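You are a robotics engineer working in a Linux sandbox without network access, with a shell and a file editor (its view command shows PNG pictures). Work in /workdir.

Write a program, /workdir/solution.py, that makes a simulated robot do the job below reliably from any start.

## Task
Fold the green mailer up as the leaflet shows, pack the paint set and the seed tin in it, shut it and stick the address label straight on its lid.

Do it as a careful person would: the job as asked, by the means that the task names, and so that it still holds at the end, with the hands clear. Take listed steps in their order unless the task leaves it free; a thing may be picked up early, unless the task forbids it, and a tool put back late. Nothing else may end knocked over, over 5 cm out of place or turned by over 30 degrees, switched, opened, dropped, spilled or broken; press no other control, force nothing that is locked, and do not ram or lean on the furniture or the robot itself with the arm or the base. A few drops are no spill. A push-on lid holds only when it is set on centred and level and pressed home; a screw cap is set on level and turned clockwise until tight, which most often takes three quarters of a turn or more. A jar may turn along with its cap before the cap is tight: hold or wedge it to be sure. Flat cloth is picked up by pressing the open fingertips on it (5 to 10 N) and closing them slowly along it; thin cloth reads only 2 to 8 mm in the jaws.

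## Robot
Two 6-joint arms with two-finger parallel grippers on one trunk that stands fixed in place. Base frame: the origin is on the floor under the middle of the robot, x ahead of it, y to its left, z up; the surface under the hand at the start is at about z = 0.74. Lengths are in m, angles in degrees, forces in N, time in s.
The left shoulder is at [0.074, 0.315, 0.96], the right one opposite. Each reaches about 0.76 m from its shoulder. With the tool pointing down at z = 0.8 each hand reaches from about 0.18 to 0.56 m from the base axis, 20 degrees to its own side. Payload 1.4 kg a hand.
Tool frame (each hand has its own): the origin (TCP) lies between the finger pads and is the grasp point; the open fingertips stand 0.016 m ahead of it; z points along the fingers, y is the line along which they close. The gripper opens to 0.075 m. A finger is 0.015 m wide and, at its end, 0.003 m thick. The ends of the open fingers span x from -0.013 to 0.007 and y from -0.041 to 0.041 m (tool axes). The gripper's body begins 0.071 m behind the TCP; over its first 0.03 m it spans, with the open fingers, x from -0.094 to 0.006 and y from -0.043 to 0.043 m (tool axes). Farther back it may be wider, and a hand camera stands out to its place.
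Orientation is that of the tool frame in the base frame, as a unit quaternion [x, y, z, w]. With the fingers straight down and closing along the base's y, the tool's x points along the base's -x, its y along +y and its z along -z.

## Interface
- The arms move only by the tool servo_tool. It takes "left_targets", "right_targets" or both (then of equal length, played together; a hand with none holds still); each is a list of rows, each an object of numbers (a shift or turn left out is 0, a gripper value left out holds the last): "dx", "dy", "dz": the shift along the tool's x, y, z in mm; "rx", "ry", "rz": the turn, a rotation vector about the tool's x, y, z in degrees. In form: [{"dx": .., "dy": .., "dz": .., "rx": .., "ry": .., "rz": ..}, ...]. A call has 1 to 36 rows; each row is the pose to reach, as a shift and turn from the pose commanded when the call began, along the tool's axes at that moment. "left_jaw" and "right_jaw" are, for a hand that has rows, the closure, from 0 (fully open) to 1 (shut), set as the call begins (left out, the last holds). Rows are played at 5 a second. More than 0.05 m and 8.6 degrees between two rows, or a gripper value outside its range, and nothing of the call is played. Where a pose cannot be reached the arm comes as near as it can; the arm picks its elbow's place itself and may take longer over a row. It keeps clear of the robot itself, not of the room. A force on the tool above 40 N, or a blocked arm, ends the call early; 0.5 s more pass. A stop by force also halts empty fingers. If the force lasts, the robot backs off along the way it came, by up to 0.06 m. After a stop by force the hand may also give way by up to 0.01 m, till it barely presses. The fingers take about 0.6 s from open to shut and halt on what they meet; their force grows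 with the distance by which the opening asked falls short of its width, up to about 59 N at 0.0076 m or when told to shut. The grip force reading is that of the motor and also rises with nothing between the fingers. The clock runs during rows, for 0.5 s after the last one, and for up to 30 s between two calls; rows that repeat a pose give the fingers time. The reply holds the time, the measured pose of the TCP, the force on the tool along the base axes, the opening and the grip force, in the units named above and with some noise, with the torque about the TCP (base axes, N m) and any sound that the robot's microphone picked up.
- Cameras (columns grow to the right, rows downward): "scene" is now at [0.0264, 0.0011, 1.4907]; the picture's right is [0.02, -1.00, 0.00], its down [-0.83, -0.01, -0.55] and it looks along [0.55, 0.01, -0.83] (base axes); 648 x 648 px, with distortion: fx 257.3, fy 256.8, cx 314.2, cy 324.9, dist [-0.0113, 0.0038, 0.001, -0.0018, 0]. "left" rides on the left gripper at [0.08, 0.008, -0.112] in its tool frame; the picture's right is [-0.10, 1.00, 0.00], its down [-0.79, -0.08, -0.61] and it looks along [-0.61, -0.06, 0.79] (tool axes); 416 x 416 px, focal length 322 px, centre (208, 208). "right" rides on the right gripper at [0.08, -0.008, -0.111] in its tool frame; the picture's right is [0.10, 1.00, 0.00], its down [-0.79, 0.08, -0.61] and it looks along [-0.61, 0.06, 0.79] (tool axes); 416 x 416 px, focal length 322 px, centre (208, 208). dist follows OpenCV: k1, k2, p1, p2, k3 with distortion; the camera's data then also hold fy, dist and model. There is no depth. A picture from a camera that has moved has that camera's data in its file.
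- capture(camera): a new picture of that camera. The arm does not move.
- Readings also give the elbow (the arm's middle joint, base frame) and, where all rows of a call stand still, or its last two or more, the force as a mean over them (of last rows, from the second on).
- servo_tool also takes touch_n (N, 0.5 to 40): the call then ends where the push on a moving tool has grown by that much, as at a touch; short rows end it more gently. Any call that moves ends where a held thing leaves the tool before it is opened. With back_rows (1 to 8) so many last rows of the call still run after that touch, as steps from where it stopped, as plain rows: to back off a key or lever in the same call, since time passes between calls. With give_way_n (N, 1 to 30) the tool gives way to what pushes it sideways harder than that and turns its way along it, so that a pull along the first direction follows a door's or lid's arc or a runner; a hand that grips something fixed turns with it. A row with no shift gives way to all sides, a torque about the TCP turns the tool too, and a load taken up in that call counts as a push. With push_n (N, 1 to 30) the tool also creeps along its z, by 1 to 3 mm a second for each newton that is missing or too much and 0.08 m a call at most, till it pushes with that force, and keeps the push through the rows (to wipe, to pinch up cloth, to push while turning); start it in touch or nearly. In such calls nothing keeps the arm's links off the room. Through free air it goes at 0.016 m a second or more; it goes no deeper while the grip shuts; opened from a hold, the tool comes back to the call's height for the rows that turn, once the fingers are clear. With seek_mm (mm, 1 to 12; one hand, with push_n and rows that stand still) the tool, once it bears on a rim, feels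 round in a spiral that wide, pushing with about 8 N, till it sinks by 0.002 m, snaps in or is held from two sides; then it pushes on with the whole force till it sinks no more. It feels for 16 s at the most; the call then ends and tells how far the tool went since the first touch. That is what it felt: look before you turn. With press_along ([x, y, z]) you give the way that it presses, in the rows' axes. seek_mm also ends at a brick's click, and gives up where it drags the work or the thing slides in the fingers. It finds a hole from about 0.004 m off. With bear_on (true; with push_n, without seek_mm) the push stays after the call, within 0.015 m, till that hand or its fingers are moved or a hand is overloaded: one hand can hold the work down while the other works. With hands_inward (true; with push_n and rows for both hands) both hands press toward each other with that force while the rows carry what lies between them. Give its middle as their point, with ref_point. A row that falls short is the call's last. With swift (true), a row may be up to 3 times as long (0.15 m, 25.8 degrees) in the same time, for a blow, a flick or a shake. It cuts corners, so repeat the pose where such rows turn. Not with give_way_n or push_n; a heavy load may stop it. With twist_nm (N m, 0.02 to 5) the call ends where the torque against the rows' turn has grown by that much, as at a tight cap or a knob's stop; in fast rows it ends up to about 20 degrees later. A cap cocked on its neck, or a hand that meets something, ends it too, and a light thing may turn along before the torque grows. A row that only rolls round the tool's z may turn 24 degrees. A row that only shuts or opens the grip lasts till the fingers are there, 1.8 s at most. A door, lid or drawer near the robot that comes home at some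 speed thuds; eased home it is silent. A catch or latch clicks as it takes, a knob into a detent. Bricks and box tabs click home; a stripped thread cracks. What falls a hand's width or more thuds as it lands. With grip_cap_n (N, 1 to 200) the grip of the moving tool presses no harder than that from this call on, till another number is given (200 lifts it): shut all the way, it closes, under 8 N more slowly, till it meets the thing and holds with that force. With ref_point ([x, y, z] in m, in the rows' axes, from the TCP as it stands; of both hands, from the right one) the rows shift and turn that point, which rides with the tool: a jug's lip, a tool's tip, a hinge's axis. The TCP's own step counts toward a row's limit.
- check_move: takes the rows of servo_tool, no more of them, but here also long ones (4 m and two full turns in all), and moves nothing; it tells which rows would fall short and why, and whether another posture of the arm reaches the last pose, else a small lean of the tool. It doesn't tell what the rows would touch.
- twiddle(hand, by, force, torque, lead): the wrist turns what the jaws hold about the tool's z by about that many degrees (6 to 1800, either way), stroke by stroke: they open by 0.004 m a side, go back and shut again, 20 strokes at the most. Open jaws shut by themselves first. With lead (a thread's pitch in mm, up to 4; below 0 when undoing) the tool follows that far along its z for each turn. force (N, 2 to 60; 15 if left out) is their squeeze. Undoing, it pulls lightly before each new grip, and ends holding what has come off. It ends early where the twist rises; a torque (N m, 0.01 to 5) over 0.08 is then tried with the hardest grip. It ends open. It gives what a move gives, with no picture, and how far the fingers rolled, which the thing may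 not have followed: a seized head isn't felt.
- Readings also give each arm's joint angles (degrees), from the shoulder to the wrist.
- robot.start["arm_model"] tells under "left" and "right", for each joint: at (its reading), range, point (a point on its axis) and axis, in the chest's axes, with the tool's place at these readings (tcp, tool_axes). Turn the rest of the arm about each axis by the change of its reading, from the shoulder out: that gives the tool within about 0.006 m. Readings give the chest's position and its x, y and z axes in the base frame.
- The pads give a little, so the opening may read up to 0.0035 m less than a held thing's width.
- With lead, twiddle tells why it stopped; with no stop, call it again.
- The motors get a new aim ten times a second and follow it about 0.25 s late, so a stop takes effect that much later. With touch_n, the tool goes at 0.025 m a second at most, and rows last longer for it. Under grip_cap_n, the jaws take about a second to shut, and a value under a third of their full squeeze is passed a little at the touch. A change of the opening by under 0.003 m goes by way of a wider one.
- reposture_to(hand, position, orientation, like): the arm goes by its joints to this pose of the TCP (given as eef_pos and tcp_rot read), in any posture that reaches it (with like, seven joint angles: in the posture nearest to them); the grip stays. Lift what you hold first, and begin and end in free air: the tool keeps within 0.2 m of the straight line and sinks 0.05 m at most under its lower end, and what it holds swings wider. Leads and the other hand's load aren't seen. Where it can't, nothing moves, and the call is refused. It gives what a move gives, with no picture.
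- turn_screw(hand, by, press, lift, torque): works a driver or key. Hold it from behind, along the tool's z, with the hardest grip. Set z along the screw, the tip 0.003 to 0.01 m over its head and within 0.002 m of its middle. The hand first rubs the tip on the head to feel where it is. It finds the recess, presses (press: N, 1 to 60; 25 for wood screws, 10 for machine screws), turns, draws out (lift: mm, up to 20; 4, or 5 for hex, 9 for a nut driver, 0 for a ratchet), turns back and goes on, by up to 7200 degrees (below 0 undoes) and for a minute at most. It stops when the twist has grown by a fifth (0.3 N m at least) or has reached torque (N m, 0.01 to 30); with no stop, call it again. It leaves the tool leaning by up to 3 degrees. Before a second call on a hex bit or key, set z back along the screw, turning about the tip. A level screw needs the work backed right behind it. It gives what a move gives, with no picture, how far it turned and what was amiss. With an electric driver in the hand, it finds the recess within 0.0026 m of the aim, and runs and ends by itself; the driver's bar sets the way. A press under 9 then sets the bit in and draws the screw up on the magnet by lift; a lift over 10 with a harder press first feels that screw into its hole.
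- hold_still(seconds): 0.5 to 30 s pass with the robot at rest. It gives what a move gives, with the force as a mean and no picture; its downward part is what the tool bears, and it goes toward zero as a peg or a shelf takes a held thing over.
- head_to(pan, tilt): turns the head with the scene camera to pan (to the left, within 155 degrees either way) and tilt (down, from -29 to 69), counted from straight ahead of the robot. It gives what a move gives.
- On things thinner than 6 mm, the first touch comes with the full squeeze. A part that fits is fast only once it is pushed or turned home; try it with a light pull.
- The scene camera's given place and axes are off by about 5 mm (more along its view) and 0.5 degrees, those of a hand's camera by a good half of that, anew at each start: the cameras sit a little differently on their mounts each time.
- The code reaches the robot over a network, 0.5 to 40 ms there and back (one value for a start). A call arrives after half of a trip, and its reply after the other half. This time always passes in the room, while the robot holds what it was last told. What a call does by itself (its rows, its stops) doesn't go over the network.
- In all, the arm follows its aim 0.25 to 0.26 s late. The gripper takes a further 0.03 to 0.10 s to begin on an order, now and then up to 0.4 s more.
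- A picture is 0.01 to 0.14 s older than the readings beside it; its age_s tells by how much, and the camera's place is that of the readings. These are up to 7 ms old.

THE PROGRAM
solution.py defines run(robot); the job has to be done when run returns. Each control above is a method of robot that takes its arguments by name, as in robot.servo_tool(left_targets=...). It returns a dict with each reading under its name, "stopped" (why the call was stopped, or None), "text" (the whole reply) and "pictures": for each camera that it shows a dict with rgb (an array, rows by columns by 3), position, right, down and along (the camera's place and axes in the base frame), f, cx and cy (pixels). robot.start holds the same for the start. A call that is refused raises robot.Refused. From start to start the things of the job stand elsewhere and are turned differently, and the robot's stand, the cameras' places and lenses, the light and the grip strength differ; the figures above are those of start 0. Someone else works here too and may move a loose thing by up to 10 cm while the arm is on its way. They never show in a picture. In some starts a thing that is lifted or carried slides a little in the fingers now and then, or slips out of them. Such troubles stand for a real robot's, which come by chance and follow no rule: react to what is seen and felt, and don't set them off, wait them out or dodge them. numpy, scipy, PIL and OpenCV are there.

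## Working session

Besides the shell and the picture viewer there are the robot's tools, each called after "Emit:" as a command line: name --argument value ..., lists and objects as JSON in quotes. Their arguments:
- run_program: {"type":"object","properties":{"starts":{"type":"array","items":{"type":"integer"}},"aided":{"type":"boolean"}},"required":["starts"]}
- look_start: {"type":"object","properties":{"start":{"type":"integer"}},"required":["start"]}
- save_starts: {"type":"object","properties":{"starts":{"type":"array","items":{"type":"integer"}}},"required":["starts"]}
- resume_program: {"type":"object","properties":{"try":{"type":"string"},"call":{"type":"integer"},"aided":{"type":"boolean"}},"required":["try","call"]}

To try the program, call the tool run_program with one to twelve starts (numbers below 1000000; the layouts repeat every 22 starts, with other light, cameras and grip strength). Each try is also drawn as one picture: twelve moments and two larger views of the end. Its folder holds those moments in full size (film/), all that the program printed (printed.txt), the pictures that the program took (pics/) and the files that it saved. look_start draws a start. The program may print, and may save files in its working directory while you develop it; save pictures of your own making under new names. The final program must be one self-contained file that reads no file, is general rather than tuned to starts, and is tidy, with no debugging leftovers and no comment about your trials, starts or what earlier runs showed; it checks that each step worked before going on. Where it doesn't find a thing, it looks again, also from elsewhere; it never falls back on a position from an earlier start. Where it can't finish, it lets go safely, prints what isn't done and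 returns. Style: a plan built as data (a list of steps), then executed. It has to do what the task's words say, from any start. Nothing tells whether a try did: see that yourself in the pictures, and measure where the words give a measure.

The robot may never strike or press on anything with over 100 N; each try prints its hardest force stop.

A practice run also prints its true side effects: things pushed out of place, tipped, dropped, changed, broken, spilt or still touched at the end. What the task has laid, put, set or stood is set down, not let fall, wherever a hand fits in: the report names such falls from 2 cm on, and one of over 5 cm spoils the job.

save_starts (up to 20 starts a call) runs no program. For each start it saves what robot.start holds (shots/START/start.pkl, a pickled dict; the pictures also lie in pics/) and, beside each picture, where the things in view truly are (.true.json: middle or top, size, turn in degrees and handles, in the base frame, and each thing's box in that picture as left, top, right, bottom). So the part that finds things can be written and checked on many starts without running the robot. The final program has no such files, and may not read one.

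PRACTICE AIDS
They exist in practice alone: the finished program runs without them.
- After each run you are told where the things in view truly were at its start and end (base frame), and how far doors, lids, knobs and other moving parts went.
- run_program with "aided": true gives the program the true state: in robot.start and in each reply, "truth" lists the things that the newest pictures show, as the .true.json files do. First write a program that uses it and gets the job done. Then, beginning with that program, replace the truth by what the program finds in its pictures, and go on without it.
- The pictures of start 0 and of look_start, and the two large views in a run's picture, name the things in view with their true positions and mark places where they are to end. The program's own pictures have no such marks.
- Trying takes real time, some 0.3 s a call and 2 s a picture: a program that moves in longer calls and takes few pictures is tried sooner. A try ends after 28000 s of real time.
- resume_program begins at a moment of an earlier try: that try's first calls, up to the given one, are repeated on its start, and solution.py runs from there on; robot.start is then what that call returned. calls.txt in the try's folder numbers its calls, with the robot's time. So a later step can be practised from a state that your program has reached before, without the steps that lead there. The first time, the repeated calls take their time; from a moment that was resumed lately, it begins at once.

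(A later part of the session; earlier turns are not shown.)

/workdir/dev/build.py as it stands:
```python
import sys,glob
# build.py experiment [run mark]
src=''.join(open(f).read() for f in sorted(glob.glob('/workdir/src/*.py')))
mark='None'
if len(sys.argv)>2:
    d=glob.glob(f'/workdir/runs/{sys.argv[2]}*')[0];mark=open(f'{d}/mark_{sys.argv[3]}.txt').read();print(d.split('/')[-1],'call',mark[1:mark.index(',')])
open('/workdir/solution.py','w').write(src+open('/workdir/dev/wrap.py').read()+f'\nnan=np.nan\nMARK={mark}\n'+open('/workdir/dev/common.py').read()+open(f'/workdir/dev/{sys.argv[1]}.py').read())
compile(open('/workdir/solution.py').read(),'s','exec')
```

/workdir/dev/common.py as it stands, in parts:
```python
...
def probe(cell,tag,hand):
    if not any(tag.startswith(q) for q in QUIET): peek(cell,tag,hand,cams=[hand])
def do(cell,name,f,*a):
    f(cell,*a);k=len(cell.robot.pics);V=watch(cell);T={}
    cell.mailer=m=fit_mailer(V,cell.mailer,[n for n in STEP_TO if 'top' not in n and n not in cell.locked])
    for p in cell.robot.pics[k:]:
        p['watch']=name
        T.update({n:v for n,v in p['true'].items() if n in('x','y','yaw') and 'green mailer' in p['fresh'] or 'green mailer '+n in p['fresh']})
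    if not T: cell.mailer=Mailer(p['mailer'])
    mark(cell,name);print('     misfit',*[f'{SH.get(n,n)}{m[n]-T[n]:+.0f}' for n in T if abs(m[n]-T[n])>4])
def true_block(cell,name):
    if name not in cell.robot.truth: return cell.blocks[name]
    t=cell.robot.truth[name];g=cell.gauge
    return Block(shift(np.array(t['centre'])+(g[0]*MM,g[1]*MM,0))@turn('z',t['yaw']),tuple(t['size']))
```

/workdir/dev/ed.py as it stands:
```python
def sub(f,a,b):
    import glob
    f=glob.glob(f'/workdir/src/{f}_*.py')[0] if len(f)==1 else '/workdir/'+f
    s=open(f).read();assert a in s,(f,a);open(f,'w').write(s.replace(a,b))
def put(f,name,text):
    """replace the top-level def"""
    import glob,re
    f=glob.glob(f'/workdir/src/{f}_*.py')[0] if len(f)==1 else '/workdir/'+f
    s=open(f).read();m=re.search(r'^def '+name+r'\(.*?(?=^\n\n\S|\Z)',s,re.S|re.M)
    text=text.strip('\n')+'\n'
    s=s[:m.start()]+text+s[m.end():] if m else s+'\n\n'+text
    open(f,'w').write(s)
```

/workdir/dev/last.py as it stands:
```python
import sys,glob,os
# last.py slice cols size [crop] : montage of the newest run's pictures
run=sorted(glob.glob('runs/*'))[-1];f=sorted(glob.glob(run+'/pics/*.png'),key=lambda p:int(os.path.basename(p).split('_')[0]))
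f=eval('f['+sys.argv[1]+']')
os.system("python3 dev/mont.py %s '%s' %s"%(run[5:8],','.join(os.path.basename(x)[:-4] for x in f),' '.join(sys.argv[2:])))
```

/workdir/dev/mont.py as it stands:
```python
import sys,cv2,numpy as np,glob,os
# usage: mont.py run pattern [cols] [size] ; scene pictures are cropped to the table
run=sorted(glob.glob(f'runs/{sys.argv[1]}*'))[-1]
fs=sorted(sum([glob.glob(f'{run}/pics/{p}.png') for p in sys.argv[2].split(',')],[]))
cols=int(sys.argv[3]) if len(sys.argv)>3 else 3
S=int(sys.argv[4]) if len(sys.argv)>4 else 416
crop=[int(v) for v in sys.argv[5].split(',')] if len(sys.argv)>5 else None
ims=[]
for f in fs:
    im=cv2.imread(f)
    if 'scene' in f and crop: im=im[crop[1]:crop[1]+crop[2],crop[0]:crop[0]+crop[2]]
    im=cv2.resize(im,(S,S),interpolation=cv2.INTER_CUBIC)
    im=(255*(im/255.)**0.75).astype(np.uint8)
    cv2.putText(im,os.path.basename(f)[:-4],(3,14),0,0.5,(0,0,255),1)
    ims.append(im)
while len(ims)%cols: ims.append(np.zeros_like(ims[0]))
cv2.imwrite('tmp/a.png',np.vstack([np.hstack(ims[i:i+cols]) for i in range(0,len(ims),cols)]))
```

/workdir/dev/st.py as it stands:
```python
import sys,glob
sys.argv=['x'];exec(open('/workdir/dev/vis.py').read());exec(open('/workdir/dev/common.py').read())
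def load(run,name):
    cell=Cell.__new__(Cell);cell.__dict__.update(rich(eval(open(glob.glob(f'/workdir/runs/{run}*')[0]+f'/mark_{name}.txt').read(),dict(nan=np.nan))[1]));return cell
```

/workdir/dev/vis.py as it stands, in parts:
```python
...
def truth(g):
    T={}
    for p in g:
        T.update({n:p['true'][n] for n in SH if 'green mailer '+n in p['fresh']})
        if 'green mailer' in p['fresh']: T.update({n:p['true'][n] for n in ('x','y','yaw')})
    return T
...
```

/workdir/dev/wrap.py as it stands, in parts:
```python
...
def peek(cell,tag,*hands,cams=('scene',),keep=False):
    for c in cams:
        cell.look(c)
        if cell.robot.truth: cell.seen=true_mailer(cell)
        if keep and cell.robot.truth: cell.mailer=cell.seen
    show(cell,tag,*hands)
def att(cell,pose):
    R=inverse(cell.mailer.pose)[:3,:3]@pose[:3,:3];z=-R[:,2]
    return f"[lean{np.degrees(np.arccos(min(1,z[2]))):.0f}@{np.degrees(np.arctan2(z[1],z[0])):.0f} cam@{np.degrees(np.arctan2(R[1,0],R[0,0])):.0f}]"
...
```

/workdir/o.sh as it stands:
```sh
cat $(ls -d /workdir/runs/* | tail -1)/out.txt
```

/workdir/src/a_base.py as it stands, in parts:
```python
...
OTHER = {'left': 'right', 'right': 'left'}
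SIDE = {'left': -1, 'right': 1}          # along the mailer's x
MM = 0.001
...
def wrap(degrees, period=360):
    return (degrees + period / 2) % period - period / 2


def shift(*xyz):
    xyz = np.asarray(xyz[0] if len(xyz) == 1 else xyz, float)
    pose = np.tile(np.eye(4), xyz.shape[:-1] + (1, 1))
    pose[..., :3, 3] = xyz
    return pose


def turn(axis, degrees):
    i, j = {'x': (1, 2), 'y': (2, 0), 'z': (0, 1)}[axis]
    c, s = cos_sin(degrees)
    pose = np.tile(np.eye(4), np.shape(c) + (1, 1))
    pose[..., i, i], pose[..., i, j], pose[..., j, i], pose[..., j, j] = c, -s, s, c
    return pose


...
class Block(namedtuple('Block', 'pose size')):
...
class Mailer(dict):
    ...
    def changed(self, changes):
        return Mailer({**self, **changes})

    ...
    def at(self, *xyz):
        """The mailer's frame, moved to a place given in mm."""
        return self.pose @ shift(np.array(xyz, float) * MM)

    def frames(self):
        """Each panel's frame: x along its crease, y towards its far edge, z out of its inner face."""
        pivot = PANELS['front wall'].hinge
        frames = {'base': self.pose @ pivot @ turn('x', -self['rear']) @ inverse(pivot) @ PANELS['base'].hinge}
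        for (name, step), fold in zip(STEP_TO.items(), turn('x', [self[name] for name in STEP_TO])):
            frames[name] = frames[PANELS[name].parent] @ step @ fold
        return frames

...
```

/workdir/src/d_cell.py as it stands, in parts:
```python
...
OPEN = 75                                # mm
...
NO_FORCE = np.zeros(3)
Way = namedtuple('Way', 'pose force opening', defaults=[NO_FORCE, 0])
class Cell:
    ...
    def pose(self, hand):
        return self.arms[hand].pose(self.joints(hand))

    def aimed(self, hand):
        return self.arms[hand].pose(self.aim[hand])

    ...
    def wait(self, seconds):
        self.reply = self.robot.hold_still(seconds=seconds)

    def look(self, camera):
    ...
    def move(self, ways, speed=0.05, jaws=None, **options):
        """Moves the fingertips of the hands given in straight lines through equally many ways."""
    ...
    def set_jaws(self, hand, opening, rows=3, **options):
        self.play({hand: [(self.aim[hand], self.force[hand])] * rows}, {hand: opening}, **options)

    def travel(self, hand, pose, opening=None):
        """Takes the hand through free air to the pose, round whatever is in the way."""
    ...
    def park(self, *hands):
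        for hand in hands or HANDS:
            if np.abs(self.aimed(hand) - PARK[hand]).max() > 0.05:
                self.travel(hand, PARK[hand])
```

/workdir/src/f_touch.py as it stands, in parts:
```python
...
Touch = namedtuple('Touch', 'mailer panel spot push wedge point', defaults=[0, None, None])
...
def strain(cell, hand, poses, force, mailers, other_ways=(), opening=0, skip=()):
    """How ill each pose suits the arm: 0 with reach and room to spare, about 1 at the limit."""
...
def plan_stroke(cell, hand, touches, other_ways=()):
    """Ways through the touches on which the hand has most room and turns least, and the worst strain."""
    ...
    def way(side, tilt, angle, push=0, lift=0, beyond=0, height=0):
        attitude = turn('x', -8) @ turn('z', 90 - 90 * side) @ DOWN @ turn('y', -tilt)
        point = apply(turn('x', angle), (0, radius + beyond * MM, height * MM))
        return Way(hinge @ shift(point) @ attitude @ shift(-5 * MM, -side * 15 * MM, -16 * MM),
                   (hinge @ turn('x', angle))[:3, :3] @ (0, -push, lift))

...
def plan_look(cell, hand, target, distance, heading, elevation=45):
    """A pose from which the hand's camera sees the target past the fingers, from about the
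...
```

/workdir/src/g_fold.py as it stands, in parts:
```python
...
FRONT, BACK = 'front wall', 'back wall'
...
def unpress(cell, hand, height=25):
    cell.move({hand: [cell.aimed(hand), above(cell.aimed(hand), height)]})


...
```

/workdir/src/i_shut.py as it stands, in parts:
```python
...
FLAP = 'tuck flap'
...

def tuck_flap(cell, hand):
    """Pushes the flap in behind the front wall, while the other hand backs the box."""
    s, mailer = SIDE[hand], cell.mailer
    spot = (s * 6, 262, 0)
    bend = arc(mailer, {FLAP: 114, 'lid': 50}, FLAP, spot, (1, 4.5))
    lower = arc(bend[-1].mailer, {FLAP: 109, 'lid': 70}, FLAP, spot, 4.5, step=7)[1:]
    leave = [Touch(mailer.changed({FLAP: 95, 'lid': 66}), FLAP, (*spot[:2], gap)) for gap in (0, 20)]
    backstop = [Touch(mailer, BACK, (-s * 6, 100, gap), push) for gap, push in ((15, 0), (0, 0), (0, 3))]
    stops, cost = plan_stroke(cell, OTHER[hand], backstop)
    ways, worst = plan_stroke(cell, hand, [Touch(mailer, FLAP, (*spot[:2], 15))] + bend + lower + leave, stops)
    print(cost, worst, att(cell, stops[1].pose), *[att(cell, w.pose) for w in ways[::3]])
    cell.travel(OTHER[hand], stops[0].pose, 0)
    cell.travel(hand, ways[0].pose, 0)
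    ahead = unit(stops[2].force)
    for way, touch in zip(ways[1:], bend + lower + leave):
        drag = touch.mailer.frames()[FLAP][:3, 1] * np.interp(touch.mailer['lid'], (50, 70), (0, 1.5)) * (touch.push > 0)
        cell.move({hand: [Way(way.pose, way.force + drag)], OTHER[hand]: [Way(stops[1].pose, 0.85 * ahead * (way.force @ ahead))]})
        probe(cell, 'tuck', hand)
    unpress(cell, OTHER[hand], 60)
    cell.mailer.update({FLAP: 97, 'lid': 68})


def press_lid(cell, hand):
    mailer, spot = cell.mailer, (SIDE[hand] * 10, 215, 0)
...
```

```bash
cd /workdir && cat > tmp/e.py <<'EOF'
exec(open('dev/ed.py').read())
put('i','tuck_flap','''
def tuck_flap(cell, hand):
    """Pushes the flap in behind the front wall, while the other hand backs the box. The fingertip's
    friction first holds the lid up and then draws it down."""
    s, mailer = SIDE[hand], cell.mailer
    # lid, flap, push, drag towards the flap's edge, gap
    stages = [(mailer['lid'], mailer[FLAP], 0, 0, 15), (mailer['lid'], mailer[FLAP] + 4, 1, -0.4, 0),
              (51, max(68, mailer[FLAP] + 8), 2.2, -1.3, 0), (51, 78, 3.2, -1.6, 0), (51, 88, 3.8, -1.2, 0), (52, 98, 3.8, -0.6, 0),
              (55, 107, 3.8, 0.1, 0), (62, 107, 3.8, 0.6, 0), (68, 105, 3.6, 1, 0), (74, 101, 3, 1.3, 0),
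              (74, 96, 0, 0, 0), (74, 96, 0, 0, 25)]
    touches = [Touch(mailer.changed({'lid': lid, FLAP: flap}), FLAP, (s * 6, 263, gap), push) for lid, flap, push, _, gap in stages]
    stops, cost = plan_stroke(cell, OTHER[hand], [Touch(mailer, BACK, (-s * 4, 106, gap), 2) for gap in (15, 0)])
    ways, worst = plan_stroke(cell, hand, touches, stops)
    cell.travel(OTHER[hand], stops[0].pose, 0)
    cell.travel(hand, ways[0].pose, 0)
    back = mailer.pose[:3, 1]
    for way, touch, (*_, drag, _) in zip(ways, touches, stages):
        force = way.force + touch.mailer.frames()[FLAP][:3, 1] * drag
        cell.move({hand: [Way(way.pose, force)], OTHER[hand]: [Way(stops[1].pose, -0.85 * back * (force @ back))]})
        probe(cell, 'tuck', hand)
    unpress(cell, OTHER[hand], 60)
    cell.mailer.update({FLAP: 97, 'lid': 72})
''')
EOF
python3 tmp/e.py; cat > dev/f13.py <<'EOF'
QUIET=['a']
def main(cell):
    do(cell,'tuck',tuck_flap,'left')
    assert cell.mailer[FLAP]>80
    do(cell,'shut',press_lid,'left')
    cell.wait(30);peek(cell,'later')
EOF
python3 dev/build.py f13 062 lower
```

```text
062_start16 call 1160
```

Emit:
resume_program --try "062_start16" --call 1160 --aided true

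```text
start 16: the program ran to its end; ended at 1624 s after 55 calls; force stops 0; side effects: none; picture: runs/063_start16/film.png
truly, at the start (base frame, m): green mailer middle [0.44, 0.021, 0.741], turned -94.0 degrees; paint set middle [0.459, 0.448, 0.758], turned 6.0 degrees; green mailer inside top [0.444, 0.021, 0.743], turned -94.0 degrees; seed tin middle [0.468, 0.358, 0.758], turned 6.0 degrees; address label middle [0.467, -0.293, 0.815], turned -100.0 degrees; green mailer left front ear middle [0.36, 0.141, 0.741], turned to -0.0 degrees (shut 90.0, open 0.0); green mailer left wall top middle [0.45, 0.181, 0.741], turned to 0.0 degrees (shut 90.0, open 0.0); green mailer left inner wall middle [0.452, 0.215, 0.741], turned to 0.0 degrees (shut 90.0, open 0.0); green mailer left outer wall middle [0.447, 0.146, 0.741], turned to -0.0 degrees (shut 90.0, open 0.0); green mailer front wall middle [0.352, 0.026, 0.741], turned to 0.0 degrees (shut 90.0, open 0.0); green mailer left back ear middle [0.533, 0.13, 0.741], turned to 0.0 degrees (shut 90.0, open 0.0); label feeder middle [0.511, -0.301, 0.777], turned -100.0 degrees; gift board middle [0.464, 0.4, 0.744], turned 6.0 degrees; green mailer back wall middle [0.528, 0.016, 0.741], turned to -0.0 degrees (shut 90.0, open 0.0); green mailer right inner wall middle [0.428, -0.173, 0.741], turned to 0.0 degrees (shut 90.0, open 0.0); green mailer right front ear middle [0.346, -0.088, 0.741], turned to -0.0 degrees (shut 90.0, open 0.0)
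truly, at the end (base frame, m): green mailer middle [0.421, 0.015, 0.741], turned -99.0 degrees; paint set middle [0.426, 0.059, 0.752], turned -9.0 degrees; green mailer inside top [0.425, 0.014, 0.743], turned -99.0 degrees; seed tin middle [0.436, -0.02, 0.752], turned -17.0 degrees; address label middle [0.467, -0.293, 0.815], turned -100.0 degrees; green mailer right lid wing middle [0.417, -0.067, 0.829], turned to 92.8 degrees (shut 90.0, open 0.0); green mailer right wall top middle [0.407, -0.074, 0.805], turned to 83.8 degrees (shut 90.0, open 0.0); green mailer left lid wing middle [0.443, 0.095, 0.829], turned to 88.4 degrees (shut 90.0, open 0.0); green mailer tuck flap middle [0.383, 0.021, 0.883], turned to 51.5 degrees (shut 90.0, open 0.0); green mailer left wall top middle [0.435, 0.104, 0.805], turned to 81.6 degrees (shut 90.0, open 0.0); green mailer right outer wall middle [0.406, -0.078, 0.773], turned to 89.5 degrees (shut 90.0, open 0.0); green mailer right inner wall middle [0.407, -0.071, 0.774], turned to 95.5 degrees (shut 90.0, open 0.0); green mailer right front ear middle [0.373, -0.069, 0.774], turned to 89.4 degrees (shut 90.0, open 0.0); green mailer left front ear middle [0.401, 0.109, 0.774], turned to 89.5 degrees (shut 90.0, open 0.0); green mailer left outer wall middle [0.436, 0.107, 0.773], turned to 89.6 degrees (shut 90.0, open 0.0); green mailer left inner wall middle [0.434, 0.1, 0.775], turned to 97.6 degrees (shut 90.0, open 0.0)
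truly, parts that move: green mailer left front ear turns from 90 (shut) to 0 (open) degrees: -0 at the start, -0 to 89.5 on the way, 89.5 at the end; green mailer left wall top turns from 90 (shut) to 0 (open) degrees: 0 at the start, 0 to 81.8 on the way, 81.6 at the end; green mailer left inner wall turns from 90 (shut) to 0 (open) degrees: 0 at the start, 0 to 97.6 on the way, 97.6 at the end; green mailer left outer wall turns from 90 (shut) to 0 (open) degrees: -0 at the start, -0 to 89.6 on the way, 89.6 at the end; green mailer front wall turns from 90 (shut) to 0 (open) degrees: 0 at the start, 0 to 84.2 on the way, 84.1 at the end; green mailer left back ear turns from 90 (shut) to 0 (open) degrees: 0 at the start, 0 to 89.5 on the way, 89.5 at the end; green mailer back wall turns from 90 (shut) to 0 (open) degrees: -0 at the start, -0 to 86.9 on the way, 83.5 at the end; green mailer right inner wall turns from 90 (shut) to 0 (open) degrees: 0 at the start, 0 to 99 on the way, 95.5 at the end
```

```bash
cd /workdir && sh o.sh && python3 dev/last.py -8: 4 300 200,200,260
```

```text
1596 #1169 tuck l[-6,-56,154] e[0,1,0] F[-0.1,-0.4,0.4] w0 x=408 y=22 yaw=-98 B=87 lid=50 tuck=50 Lt=82 Li=98 Lw=88 Rfe=90 Ro=90 Rt=84 Ri=96 Rw=93
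1598 #1172 tuck l[-8,-55,135] e[-2,-1,-2] F[0.0,0.2,-0.5] w0 x=406 F=84 lid=52 tuck=52
1598 #1175 tuck l[-8,-53,126] e[-2,1,-1] F[0.2,1.5,-0.9] w0 lid=55 tuck=62
1599 #1178 tuck l[-8,-49,121] e[-2,2,0] F[0.2,2.6,-1.5] w0 tuck=73
1600 #1181 tuck l[-8,-48,116] e[-2,0,0] F[0.3,4.0,-2.4] w0 lid=56 tuck=80
1601 #1184 tuck l[-8,-44,111] e[-2,0,1] F[0.3,4.1,-2.4] w0 tilt=4 lid=62 tuck=84
1601 #1187 tuck l[-8,-44,103] e[-2,-2,2] F[0.3,5.4,-3.3] w0 lid=66 tuck=90
1602 #1190 tuck l[-10,-47,95] e[-4,0,6] F[0.8,6.7,-5.1] w0 x=411 tilt=0
1603 #1193 tuck l[-8,-45,93] e[-2,4,16] F[0.9,7.7,-8.4] w0 x=413
1604 #1196 tuck l[-7,-44,92] e[-1,9,25] F[1.2,8.3,-10.9] w0 B=84 lid=70 tuck=85
1605 #1199 tuck l[-6,-54,82] e[0,2,14] F[0.3,4.5,-6.5] w0 y=20 lid=77 tuck=70
1606 #1202 tuck l[-6,-79,77] e[0,1,3] F[-0.0,0.1,-0.7] w0 lid=74 tuck=58
1624 #1215 == tuck tuck=52 Lfe=90 Lo=90
     misfit
[('main', 1612)] AssertionError()
```

```bash
cd /workdir && cat > tmp/e.py <<'EOF'
exec(open('dev/ed.py').read())
put('i','tuck_flap','''
def tuck_flap(cell, hand):
    """Pushes the flap in behind the front wall, while the other hand backs the lid's crease. The
    fingertip's friction first holds the lid up and then draws it down."""
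    s, mailer, other = SIDE[hand], cell.mailer, OTHER[hand]
    # lid, flap, push, drag towards the flap's edge, gap
    stages = [(mailer['lid'], mailer[FLAP], 0, 0, 15), (mailer['lid'], mailer[FLAP] + 4, 0.8, -0.4, 0),
              (49, max(68, mailer[FLAP] + 8), 1.8, -1.1, 0), (48, 80, 2.8, -1.5, 0), (48, 92, 3.3, -1.1, 0),
              (49, 101, 3.3, -0.6, 0), (52, 107, 3.3, -0.2, 0), (57, 107, 3.3, 0.1, 0), (62, 106, 3.3, 0.4, 0),
              (66, 104, 3.2, 0.7, 0), (70, 101, 2.8, 1.2, 0), (70, 96, 0, 0.3, 0), (68, 96, 0, 0, 25)]
    touches = [Touch(mailer.changed({'lid': lid, FLAP: flap}), FLAP, (s * 4, 270, gap), push) for lid, flap, push, _, gap in stages]
    stops, cost = plan_stroke(cell, other, [Touch(mailer, BACK, (s * 10, 104, gap), 2, point=(s * 0.7, 0.15, -1)) for gap in (15, 0)])
    ways, worst = plan_stroke(cell, hand, touches, stops)
    print(cost, worst, att(cell, stops[1].pose), *[att(cell, w.pose) for w in ways[::4]])
    cell.travel(other, stops[0].pose, 0)
    cell.travel(hand, ways[0].pose, 0)
    back = mailer.pose[:3, 1]
    for way, touch, (*_, drag, _) in zip(ways, touches, stages):
        force = way.force + touch.mailer.frames()[FLAP][:3, 1] * drag
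        given = np.clip((cell.pose(other) - cell.aimed(other))[:3, 3] @ back, 0, 0.01)
        cell.move({hand: [Way(shift(given * back) @ way.pose, force)], other: [Way(stops[1].pose, -0.9 * back * (force @ back))]})
        peek(cell, 'tuck', hand, other, cams=[other, hand])
    unpress(cell, other, 60)
    cell.mailer.update({FLAP: 97, 'lid': 68})
''')
sub('dev/wrap.py',"""    for c in cams:
        cell.look(c)
""","""    F=[]
    for c in cams:
        cell.look(c);F+=cell.robot.fresh;cell.robot.fresh=F
""")
EOF
python3 tmp/e.py; python3 dev/build.py f13 062 lower; python3 dev/fake.py | grep -v ' #[0-9]* ' | grep -v misfit
```

```text
062_start16 call 1160
0.19605888662704954 0.030002587512585804 [lean30@-0 cam@-34] [lean50@-90 cam@180] [lean50@-90 cam@180] [lean50@-90 cam@180] [lean40@-90 cam@180]
 cpu 15
```

Emit:
resume_program --try "062_start16" --call 1160 --aided true

```text
start 16: the program ran to its end; ended at 1711 s after 103 calls; force stops 0; side effects: none; picture: runs/064_start16/film.png
truly, at the start (base frame, m): green mailer middle [0.44, 0.021, 0.741], turned -94.0 degrees; paint set middle [0.459, 0.448, 0.758], turned 6.0 degrees; green mailer inside top [0.444, 0.021, 0.743], turned -94.0 degrees; seed tin middle [0.468, 0.358, 0.758], turned 6.0 degrees; address label middle [0.467, -0.293, 0.815], turned -100.0 degrees; green mailer left front ear middle [0.36, 0.141, 0.741], turned to -0.0 degrees (shut 90.0, open 0.0); green mailer left wall top middle [0.45, 0.181, 0.741], turned to 0.0 degrees (shut 90.0, open 0.0); green mailer left inner wall middle [0.452, 0.215, 0.741], turned to 0.0 degrees (shut 90.0, open 0.0); green mailer left outer wall middle [0.447, 0.146, 0.741], turned to -0.0 degrees (shut 90.0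, open 0.0); green mailer front wall middle [0.352, 0.026, 0.741], turned to 0.0 degrees (shut 90.0, open 0.0); green mailer left back ear middle [0.533, 0.13, 0.741], turned to 0.0 degrees (shut 90.0, open 0.0); label feeder middle [0.511, -0.301, 0.777], turned -100.0 degrees; gift board middle [0.464, 0.4, 0.744], turned 6.0 degrees; green mailer back wall middle [0.528, 0.016, 0.741], turned to -0.0 degrees (shut 90.0, open 0.0); green mailer right inner wall middle [0.428, -0.173, 0.741], turned to 0.0 degrees (shut 90.0, open 0.0); green mailer right front ear middle [0.346, -0.088, 0.741], turned to -0.0 degrees (shut 90.0, open 0.0)
truly, at the end (base frame, m): address label middle [0.467, -0.293, 0.815], turned -100.0 degrees; green mailer right wall top middle [0.403, -0.072, 0.805], turned to 83.8 degrees (shut 90.0, open 0.0); green mailer left wall top middle [0.427, 0.106, 0.805], turned to 81.7 degrees (shut 90.0, open 0.0); green mailer right outer wall middle [0.402, -0.076, 0.773], turned to 89.5 degrees (shut 90.0, open 0.0); green mailer left front ear middle [0.393, 0.111, 0.774], turned to 89.5 degrees (shut 90.0, open 0.0); green mailer right lid wing middle [0.409, -0.064, 0.779], turned to 92.8 degrees (shut 90.0, open 0.0); green mailer right inner wall middle [0.403, -0.069, 0.774], turned to 95.5 degrees (shut 90.0, open 0.0); green mailer right front ear middle [0.368, -0.068, 0.774], turned to 89.5 degrees (shut 90.0, open 0.0); green mailer left outer wall middle [0.428, 0.11, 0.773], turned to 89.6 degrees (shut 90.0, open 0.0); green mailer left lid wing middle [0.432, 0.098, 0.779], turned to 89.1 degrees (shut 90.0, open 0.0); green mailer left inner wall middle [0.427, 0.103, 0.775], turned to 97.6 degrees (shut 90.0, open 0.0);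 label feeder middle [0.511, -0.301, 0.777], turned -100.0 degrees; green mailer lid middle [0.42, 0.016, 0.802], turned to 95.4 degrees (shut 90.0, open 0.0); green mailer front wall middle [0.356, 0.025, 0.773], turned to 84.1 degrees (shut 90.0, open 0.0); green mailer tuck flap middle [0.364, 0.024, 0.772], turned to 83.5 degrees (shut 90.0, open 0.0); green mailer back wall middle [0.473, 0.009, 0.773], turned to 86.9 degrees (shut 90.0, open 0.0)
truly, parts that move: green mailer left front ear turns from 90 (shut) to 0 (open) degrees: -0 at the start, -0 to 89.5 on the way, 89.5 at the end; green mailer left wall top turns from 90 (shut) to 0 (open) degrees: 0 at the start, 0 to 81.7 on the way, 81.7 at the end; green mailer left inner wall turns from 90 (shut) to 0 (open) degrees: 0 at the start, 0 to 97.6 on the way, 97.6 at the end; green mailer left outer wall turns from 90 (shut) to 0 (open) degrees: -0 at the start, -0 to 89.6 on the way, 89.6 at the end; green mailer front wall turns from 90 (shut) to 0 (open) degrees: 0 at the start, 0 to 84.2 on the way, 84.1 at the end; green mailer left back ear turns from 90 (shut) to 0 (open) degrees: 0 at the start, 0 to 0 on the way, 0 at the end; green mailer back wall turns from 90 (shut) to 0 (open) degrees: -0 at the start, -0 to 86.9 on the way, 86.9 at the end; green mailer right inner wall turns from 90 (shut) to 0 (open) degrees: 0 at the start, 0 to 95.5 on the way, 95.5 at the end
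```

```bash
cd /workdir && sh o.sh && python3 dev/last.py -8: 4 300 200,200,260
```

```text
0.19605888662704954 0.030002587512585804 [lean30@-0 cam@-34] [lean50@-90 cam@180] [lean50@-90 cam@180] [lean50@-90 cam@180] [lean40@-90 cam@180]
1593 #1170 tuck l[-5,-62,152] e[-1,0,-1] F[0.0,-0.4,0.3] w0 r[-9,68,48] e[1,-1,0] F[-0.3,0.3,-0.1] w0 x=408 y=22 yaw=-97 F=84 B=87 lid=50 tuck=50 Lo=90 Lt=82 Li=98 Lw=88 Ro=90 Rt=84 Ri=96 Rw=93
1594 #1174 tuck l[-6,-62,133] e[-2,0,-3] F[-0.1,-0.8,0.3] w0 r[-9,66,46] e[1,-3,-2] F[0.2,-0.4,0.4] w0 lid=51 tuck=53 Rbe=90
1594 #1178 tuck l[-6,-58,126] e[-2,0,-2] F[0.2,1.5,-0.9] w0 r[-10,65,47] e[0,-4,-1] F[0.5,-1.7,0.3] w0 lid=53 tuck=60
1595 #1182 tuck l[-6,-53,120] e[-2,0,-1] F[0.4,3.0,-1.4] w0 r[-9,64,46] e[0,-5,-2] F[0.3,-2.5,0.3] w0 tuck=73
1596 #1186 tuck l[-6,-48,114] e[-2,0,0] F[0.4,4.2,-2.0] w0 r[-10,64,46] e[0,-5,-2] F[0.3,-2.7,0.2] w0 tuck=87
1597 #1190 tuck l[-6,-44,109] e[-2,1,1] F[0.5,4.1,-2.0] w0 r[-10,64,46] e[0,-5,-2] F[0.1,-2.6,0.3] w0 tuck=98
1598 #1194 tuck l[-6,-43,103] e[-2,0,2] F[0.3,4.2,-2.3] w0 r[-10,64,46] e[0,-5,-2] F[0.1,-2.6,0.2] w0 lid=56 tuck=105
1598 #1198 tuck l[-6,-46,92] e[-2,0,0] F[0.5,4.2,-2.1] w0 r[-10,64,46] e[0,-5,-2] F[0.1,-2.6,0.2] w0 lid=62
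1599 #1202 tuck l[-6,-49,82] e[-2,0,-1] F[0.3,3.8,-1.8] w0 r[-9,64,46] e[0,-5,-2] F[-0.2,-2.4,0.1] w0 lid=68
1600 #1206 tuck l[-6,-51,75] e[-2,0,0] F[-0.0,3.3,-2.1] w0 r[-9,65,46] e[0,-4,-2] F[-0.0,-2.4,0.2] w0 lid=72 tuck=102
1601 #1210 tuck l[-6,-56,66] e[-2,-2,-2] F[-0.1,3.0,-1.6] w0 r[-9,65,46] e[0,-4,-2] F[0.0,-2.1,0.1] w0 lid=77 tuck=94
1602 #1214 tuck l[-5,-58,68] e[-1,-2,-2] F[-0.0,0.1,0.1] w0 r[-8,70,46] e[2,1,-2] F[0.3,-0.4,0.4] w0 
1603 #1218 tuck l[-3,-79,82] e[1,0,0] F[0.0,0.2,-0.2] w0 r[-10,70,50] e[0,1,2] F[-0.3,-0.1,-0.5] w0 
1620 #1229 == tuck Lfe=90 Rfe=90
     misfit F+8 Rw+16 Lw+9
1633 #1236 f l[-11,-34,91] e[-1,-4,-5] F[0.2,-0.2,-0.6] w0 lid=79
1634 #1239 f l[-12,-34,88] e[-2,-2,0] F[0.2,-0.0,-1.5] w0 lid=81
1635 #1242 f l[-11,-36,78] e[-1,-2,-2] F[0.2,0.0,-1.6] w0 lid=86 tuck=90
1636 #1245 f l[-11,-36,67] e[-1,-2,-5] F[0.1,-0.2,-0.2] w0 lid=93 tuck=85
1636 #1248 f l[-12,-36,63] e[-1,-1,-1] F[0.1,0.2,-0.4] w0 lid=96 tuck=84
1667 #1250 shut l[-11,-36,63] e[-1,-1,-1] F[0.1,0.2,-0.4] w0 
1679 #1261 == shut 
     misfit F+12 Rw+27 tuck+57 Lw+33
1711 #1263 later 
```

View /workdir/tmp/a.png

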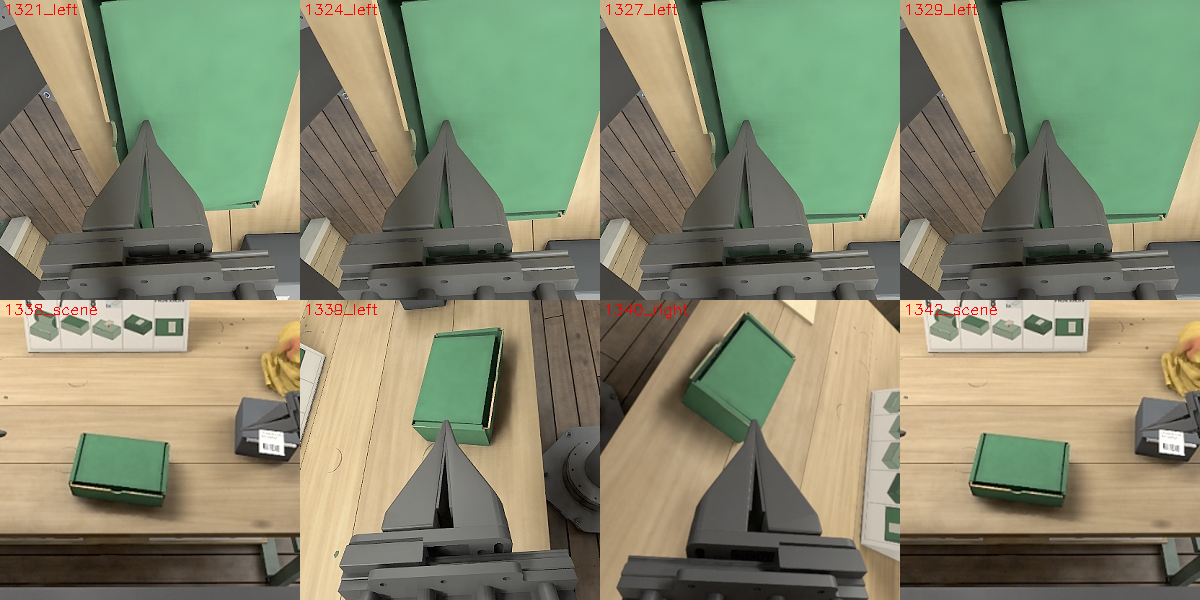

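View /workdir/runs/064_start16/film.png

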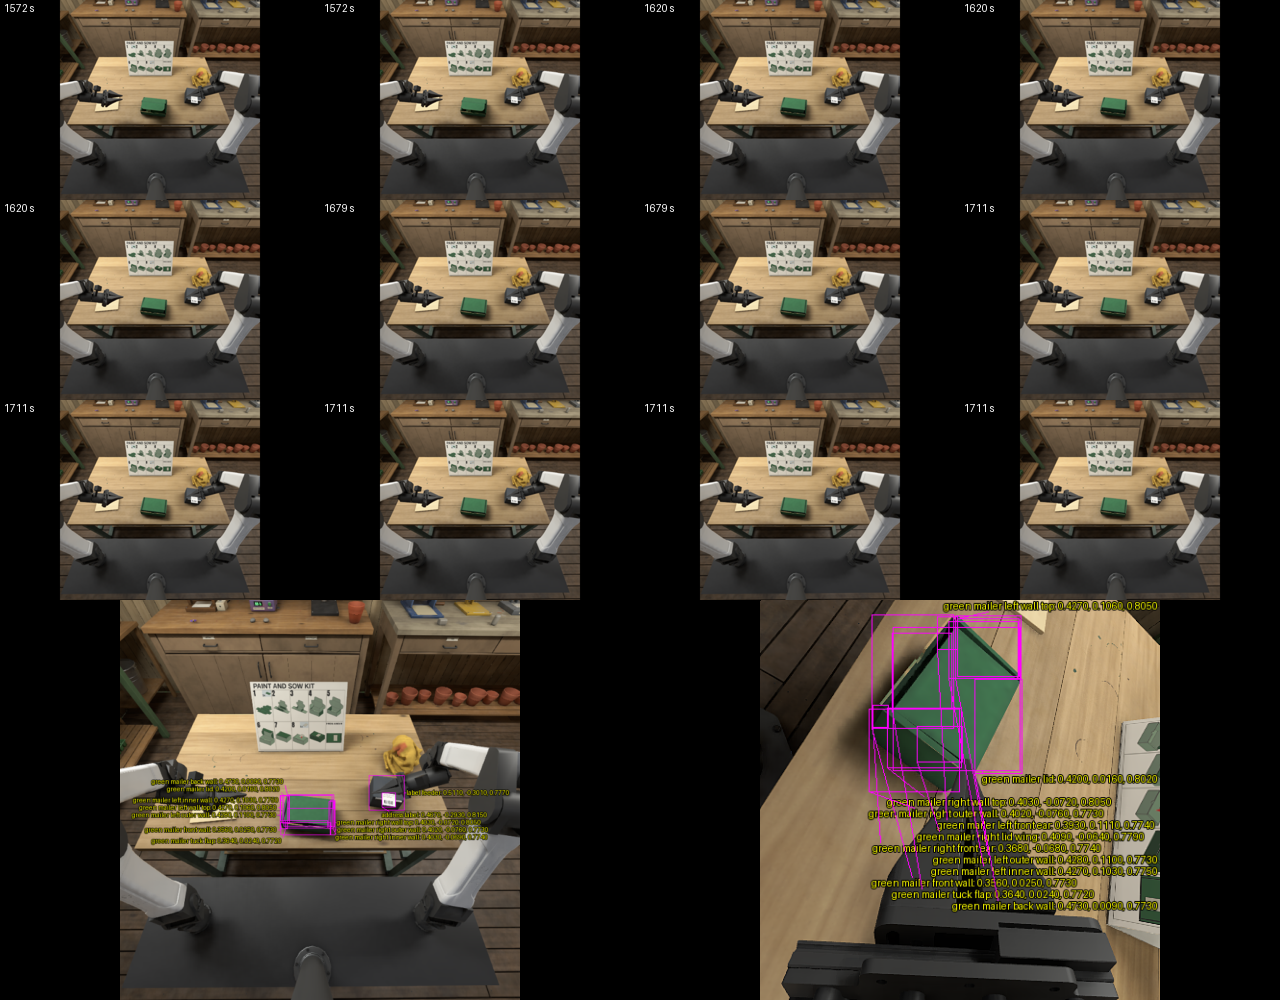

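```bash
cd /workdir && python3 - <<'EOF'
import pickle
P=pickle.load(open('runs/064_start16/views.pkl','rb'))
for n in P[-1]['fresh']:
    if 'wall' not in n and 'ear' not in n and 'wing' not in n: print(P[-1]['truth'][n])
print([n for n in P[-1]['truth'] if 'mailer ' not in n])
EOF
cat > dev/f14.py <<'EOF'
def main(cell):
    h='right';T=cell.blocks['label'].pose[:3,3]
    for d,head,el in ((0.2,170,60),(0.2,170,25),(0.2,-130,20),(0.22,130,35)):
        cell.travel(h,plan_look(cell,h,T,d,head,el),OPEN);cell.look(h)
    cell.travel(h,plan_look(cell,h,np.array([0.83,0.0,0.83]),0.28,190,20),OPEN);cell.look(h)
    cell.park(h);cell.look('scene')
EOF
python3 dev/build.py f14 064 shut
```

```text
{'name': 'address label', 'centre': [0.467, -0.293, 0.815], 'size': [0.05, 0.076, 0.0], 'yaw': -100.0, 'tilt': 0, 'foot_top_z': [0.815, 0.816]}
{'name': 'label feeder', 'centre': [0.511, -0.301, 0.777], 'size': [0.12, 0.118, 0.075], 'yaw': -100.0, 'tilt': 0, 'foot_top_z': [0.74, 0.815]}
{'name': 'green mailer lid', 'centre': [0.42, 0.016, 0.802], 'moves': 'turns', 'axis': [-0.14, -0.99, 0.0], 'pivot': [0.474, 0.009, 0.804], 'now': 95.4, 'shut_open': [90.0, 0.0]}
{'name': 'green mailer tuck flap', 'centre': [0.364, 0.024, 0.772], 'handles': [[0.362, 0.024, 0.752]], 'moves': 'turns', 'axis': [-0.14, -0.99, 0.0], 'pivot': [0.366, 0.024, 0.8], 'now': 83.5, 'shut_open': [90.0, 0.0]}
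['green mailer', 'paint set', 'seed tin', 'address label', 'label feeder', 'gift board']
064_start16 call 1261
```

Emit:
resume_program --try "064_start16" --call 1261 --aided true

```text
start 16: the program ran to its end; ended at 1713 s after 22 calls; force stops 0; side effects: none; picture: runs/065_start16/film.png
truly, at the start (base frame, m): green mailer middle [0.44, 0.021, 0.741], turned -94.0 degrees; paint set middle [0.459, 0.448, 0.758], turned 6.0 degrees; green mailer inside top [0.444, 0.021, 0.743], turned -94.0 degrees; seed tin middle [0.468, 0.358, 0.758], turned 6.0 degrees; address label middle [0.467, -0.293, 0.815], turned -100.0 degrees; green mailer left front ear middle [0.36, 0.141, 0.741], turned to -0.0 degrees (shut 90.0, open 0.0); green mailer left wall top middle [0.45, 0.181, 0.741], turned to 0.0 degrees (shut 90.0, open 0.0); green mailer left inner wall middle [0.452, 0.215, 0.741], turned to 0.0 degrees (shut 90.0, open 0.0); green mailer left outer wall middle [0.447, 0.146, 0.741], turned to -0.0 degrees (shut 90.0, open 0.0); green mailer front wall middle [0.352, 0.026, 0.741], turned to 0.0 degrees (shut 90.0, open 0.0); green mailer left back ear middle [0.533, 0.13, 0.741], turned to 0.0 degrees (shut 90.0, open 0.0); label feeder middle [0.511, -0.301, 0.777], turned -100.0 degrees; gift board middle [0.464, 0.4, 0.744], turned 6.0 degrees; green mailer back wall middle [0.528, 0.016, 0.741], turned to -0.0 degrees (shut 90.0, open 0.0); green mailer right inner wall middle [0.428, -0.173, 0.741], turned to 0.0 degrees (shut 90.0, open 0.0); green mailer right front ear middle [0.346, -0.088, 0.741], turned to -0.0 degrees (shut 90.0, open 0.0)
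truly, at the end (base frame, m): green mailer middle [0.415, 0.017, 0.741], turned -98.0 degrees; paint set middle [0.419, 0.06, 0.752], turned -7.0 degrees; green mailer inside top [0.419, 0.016, 0.743], turned -98.0 degrees; seed tin middle [0.431, -0.017, 0.752], turned -17.0 degrees; address label middle [0.467, -0.293, 0.815], turned -100.0 degrees; green mailer left wall top middle [0.427, 0.106, 0.805], turned to 81.7 degrees (shut 90.0, open 0.0); green mailer left front ear middle [0.393, 0.111, 0.774], turned to 89.5 degrees (shut 90.0, open 0.0); green mailer left outer wall middle [0.428, 0.11, 0.773], turned to 89.6 degrees (shut 90.0, open 0.0); green mailer left lid wing middle [0.432, 0.098, 0.779], turned to 89.1 degrees (shut 90.0, open 0.0); green mailer left inner wall middle [0.427, 0.103, 0.775], turned to 97.6 degrees (shut 90.0, open 0.0); green mailer lid middle [0.42, 0.016, 0.802], turned to 95.4 degrees (shut 90.0, open 0.0); green mailer front wall middle [0.356, 0.025, 0.773], turned to 84.1 degrees (shut 90.0, open 0.0); green mailer tuck flap middle [0.364, 0.024, 0.772], turned to 83.5 degrees (shut 90.0, open 0.0); green mailer back wall middle [0.473, 0.009, 0.773], turned to 86.9 degrees (shut 90.0, open 0.0); gift board middle [0.464, 0.4, 0.744], turned 6.0 degrees; green mailer right wall top middle [0.403, -0.072, 0.805], turned to 83.8 degrees (shut 90.0, open 0.0)
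truly, parts that move: green mailer left front ear turns from 90 (shut) to 0 (open) degrees: -0 at the start, -0 to 89.5 on the way, 89.5 at the end; green mailer left wall top turns from 90 (shut) to 0 (open) degrees: 0 at the start, 0 to 81.7 on the way, 81.7 at the end; green mailer left inner wall turns from 90 (shut) to 0 (open) degrees: 0 at the start, 0 to 97.6 on the way, 97.6 at the end; green mailer left outer wall turns from 90 (shut) to 0 (open) degrees: -0 at the start, -0 to 89.6 on the way, 89.6 at the end; green mailer front wall turns from 90 (shut) to 0 (open) degrees: 0 at the start, 0 to 84.2 on the way, 84.1 at the end; green mailer left back ear turns from 90 (shut) to 0 (open) degrees: 0 at the start, 0 to 0 on the way, 0 at the end; green mailer back wall turns from 90 (shut) to 0 (open) degrees: -0 at the start, -0 to 86.9 on the way, 86.9 at the end; green mailer right inner wall turns from 90 (shut) to 0 (open) degrees: 0 at the start, 0 to 95.5 on the way, 95.5 at the end
```

```bash
cd /workdir && sh o.sh && python3 dev/last.py -6: 3 500 400,250,120
```

```text
(no output)
```

View /workdir/tmp/a.png

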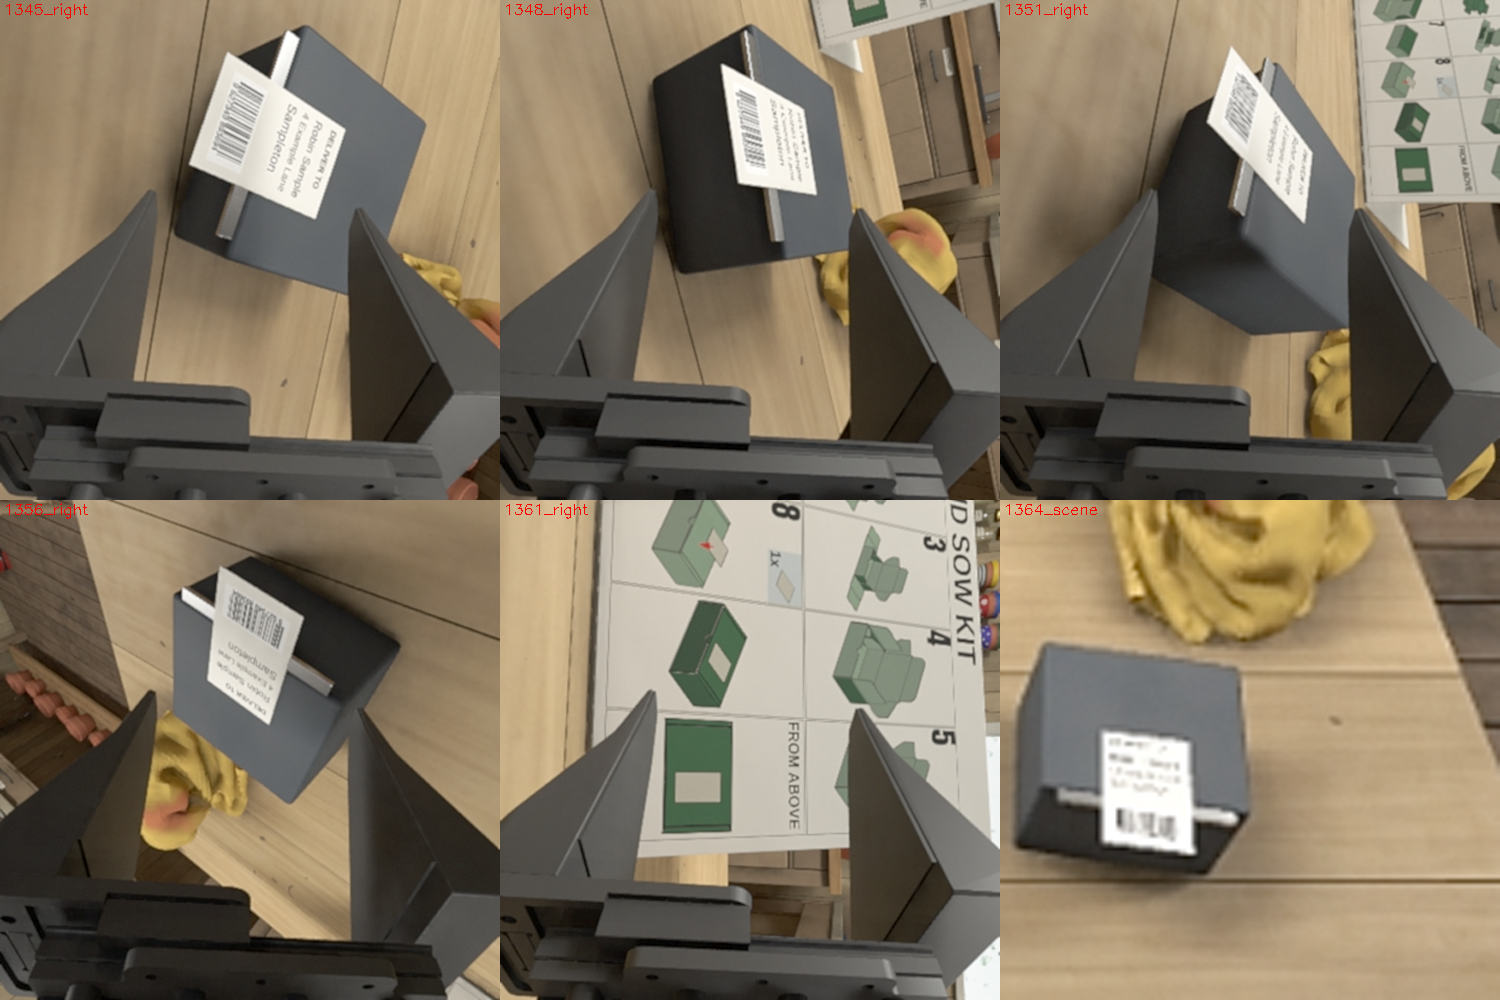

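```bash
cd /workdir && cat > tmp/t.py <<'EOF'
exec(open('dev/st.py').read())
import json
cell=load('064','shut');m=cell.mailer;m.update({'left lid wing':89,'right lid wing':90,'lid':93,FLAP:86,FRONT:84,BACK:87})
def pinch(label,pitch,slant,roll): return label@shift(0,-31*MM,0)@turn('x',-pitch)@turn('z',slant)@turn('x',-90)@turn('z',roll)@shift(0,0,-8*MM)
SL=range(-75,76,15)
def row(label,pitch,roll,skip):
    P=np.array([pinch(label,pitch,sl,roll) for sl in SL])
    c=strain(cell,'right',P,NO_FORCE,[m],opening=24,skip=skip)
    return ''.join('.' if v>2 else 'x' if v>1 else str(int(v*9)) for v in c)
for x in (360,410,460):
  m['x']=x;m['yaw']=-90
  print('place',x,*[f'p{p}:'+row(m.at(20,2,80),p,0,[])+'|'+row(m.at(20,2,80),p,180,[]) for p in (15,25,35,45)])
m['x']=410;m['y']=60
for s in (0,1,4,10,12,15,16,19,21):
    T={t['name']:t for t in json.load(open(f'/workdir/shots/{s}/pics/000_scene.true.json'))['things']}
    L=shift(T['address label']['centre'])@turn('z',T['address label']['yaw'])
    cell.blocks['feeder']=Block(L@shift(0,0.055,-0.0375),(0.12,0.118,0.075))
    print(f'pick {s:2d}  ',*[f'p{p:2d}:'+row(L,p,0,['label'])+'|'+row(L,p,180,['label']) for p in (0,15,25,35,45)])
EOF
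python3 tmp/t.py
```

```text
place 360 p15:...........|........... p25:...........|........... p35:...x7xxx...|........... p45:...700000x.|...........
place 410 p15:....x......|........... p25:...x53x....|........... p35:...x10001..|.......x... p45:...7000001.|...........
place 460 p15:....xxx....|.....x..... p25:...x5322x..|......x.... p35:...x100007.|......xx... p45:...7000000x|.......x...
pick  0   p 0:...........|........... p15:..0........|........4x. p25:.x00.......|..x...x016. p35:.x004xx6...|...8x82004. p45:.7001454...|...3531005.
pick  1   p 0:...........|........... p15:....10.....|........... p25:....000....|........... p35:...00004...|........... p45:...000027..|.......x6..
pick  4   p 0:...........|........... p15:...2.......|.........8. p25:...01......|.........5. p35:...006...x.|........44. p45:..7003x..5.|.......815.
pick 10   p 0:...........|........... p15:...........|......x3... p25:...........|.....x001.. p35:.x.........|....x0000.. p45:.6x........|x...40000..
pick 12   p 0:...........|.......x... p15:x6....4....|.....3016.. p25:x11322x....|366300002.. p35:.20015.....|000000000.. p45:.40137.....|000000000..
pick 15   p 0:...........|........... p15:...........|......147.. p25:.2.........|.....x001.. p35:.3x........|.....4000x. p45:.417xx.....|.5x.71000x.
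pick 16   p 0:...........|........... p15:..30.......|.........5. p25:.50005...5.|...x8..605. p35:.400013418.|....242004. p45:.40000110x.|....311005.
pick 19   p 0:...........|........... p15:...........|.......4x.. p25:.8.........|x.....000.. p35:.3x........|.....2000.. p45:.43x.x.....|.x..61000x.
pick 21   p 0:...........|........... p15:...........|.....114... p25:...........|....10008.. p35:.x858......|..8200004.. p45:.525x......|822100004..
```

```bash
cd /workdir && cat > dev/f14.py <<'EOF'
def pinch(label,pitch,slant,roll): return label@shift(0,-31*MM,0)@turn('x',-pitch)@turn('z',slant)@turn('x',-90)@turn('z',roll)@shift(0,0,-8*MM)
def lab(cell,tag,*h):
    peek(cell,tag,*h,cams=['left','right']);t=cell.robot.truth['address label'];print('     ',{k:v for k,v in t.items() if k not in('name','box')})
def main(cell):
    m=cell.mailer;m.update({'left lid wing':89,'right lid wing':90,'lid':95,FLAP:86,FRONT:84,BACK:87})
    h='right';cell.look('scene');L=true_block(cell,'address label').pose
    cell.blocks['feeder']=Block(L@shift(0,0.055,-0.0375),(0.12,0.118,0.075))
    cell.travel('left',plan_look(cell,'left',L[:3,3],0.36,105,20),OPEN)
    g=lambda y,z,p=25:pinch(L@shift(0,y*MM,z*MM),p,-15,0)
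    cell.travel(h,g(-35,15),36);lab(cell,'before',h)
    del cell.blocks['label']
    cell.move({h:[g(0,4)]*2},speed=0.03);lab(cell,'astride',h)
    cell.set_jaws(h,0,6,grip_cap_n=60);lab(cell,'pinched',h)
    for y,z in ((0,14),(2,26),(6,45),(6,80)):
        cell.move({h:[g(y,z)]},speed=0.02);lab(cell,f'up{z}',h)
    mark(cell,'peeled')
    cell.travel('left',plan_look(cell,'left',m.at(20,0,80)[:3,3],0.28,85,20),OPEN)
    q=lambda z,p=30:pinch(m.at(20,2,64+z),p,-15,0)
    cell.travel(h,q(90));lab(cell,'over',h)
    mark(cell,'over')
EOF
python3 dev/build.py f14 064 shut
```

```text
064_start16 call 1261
```

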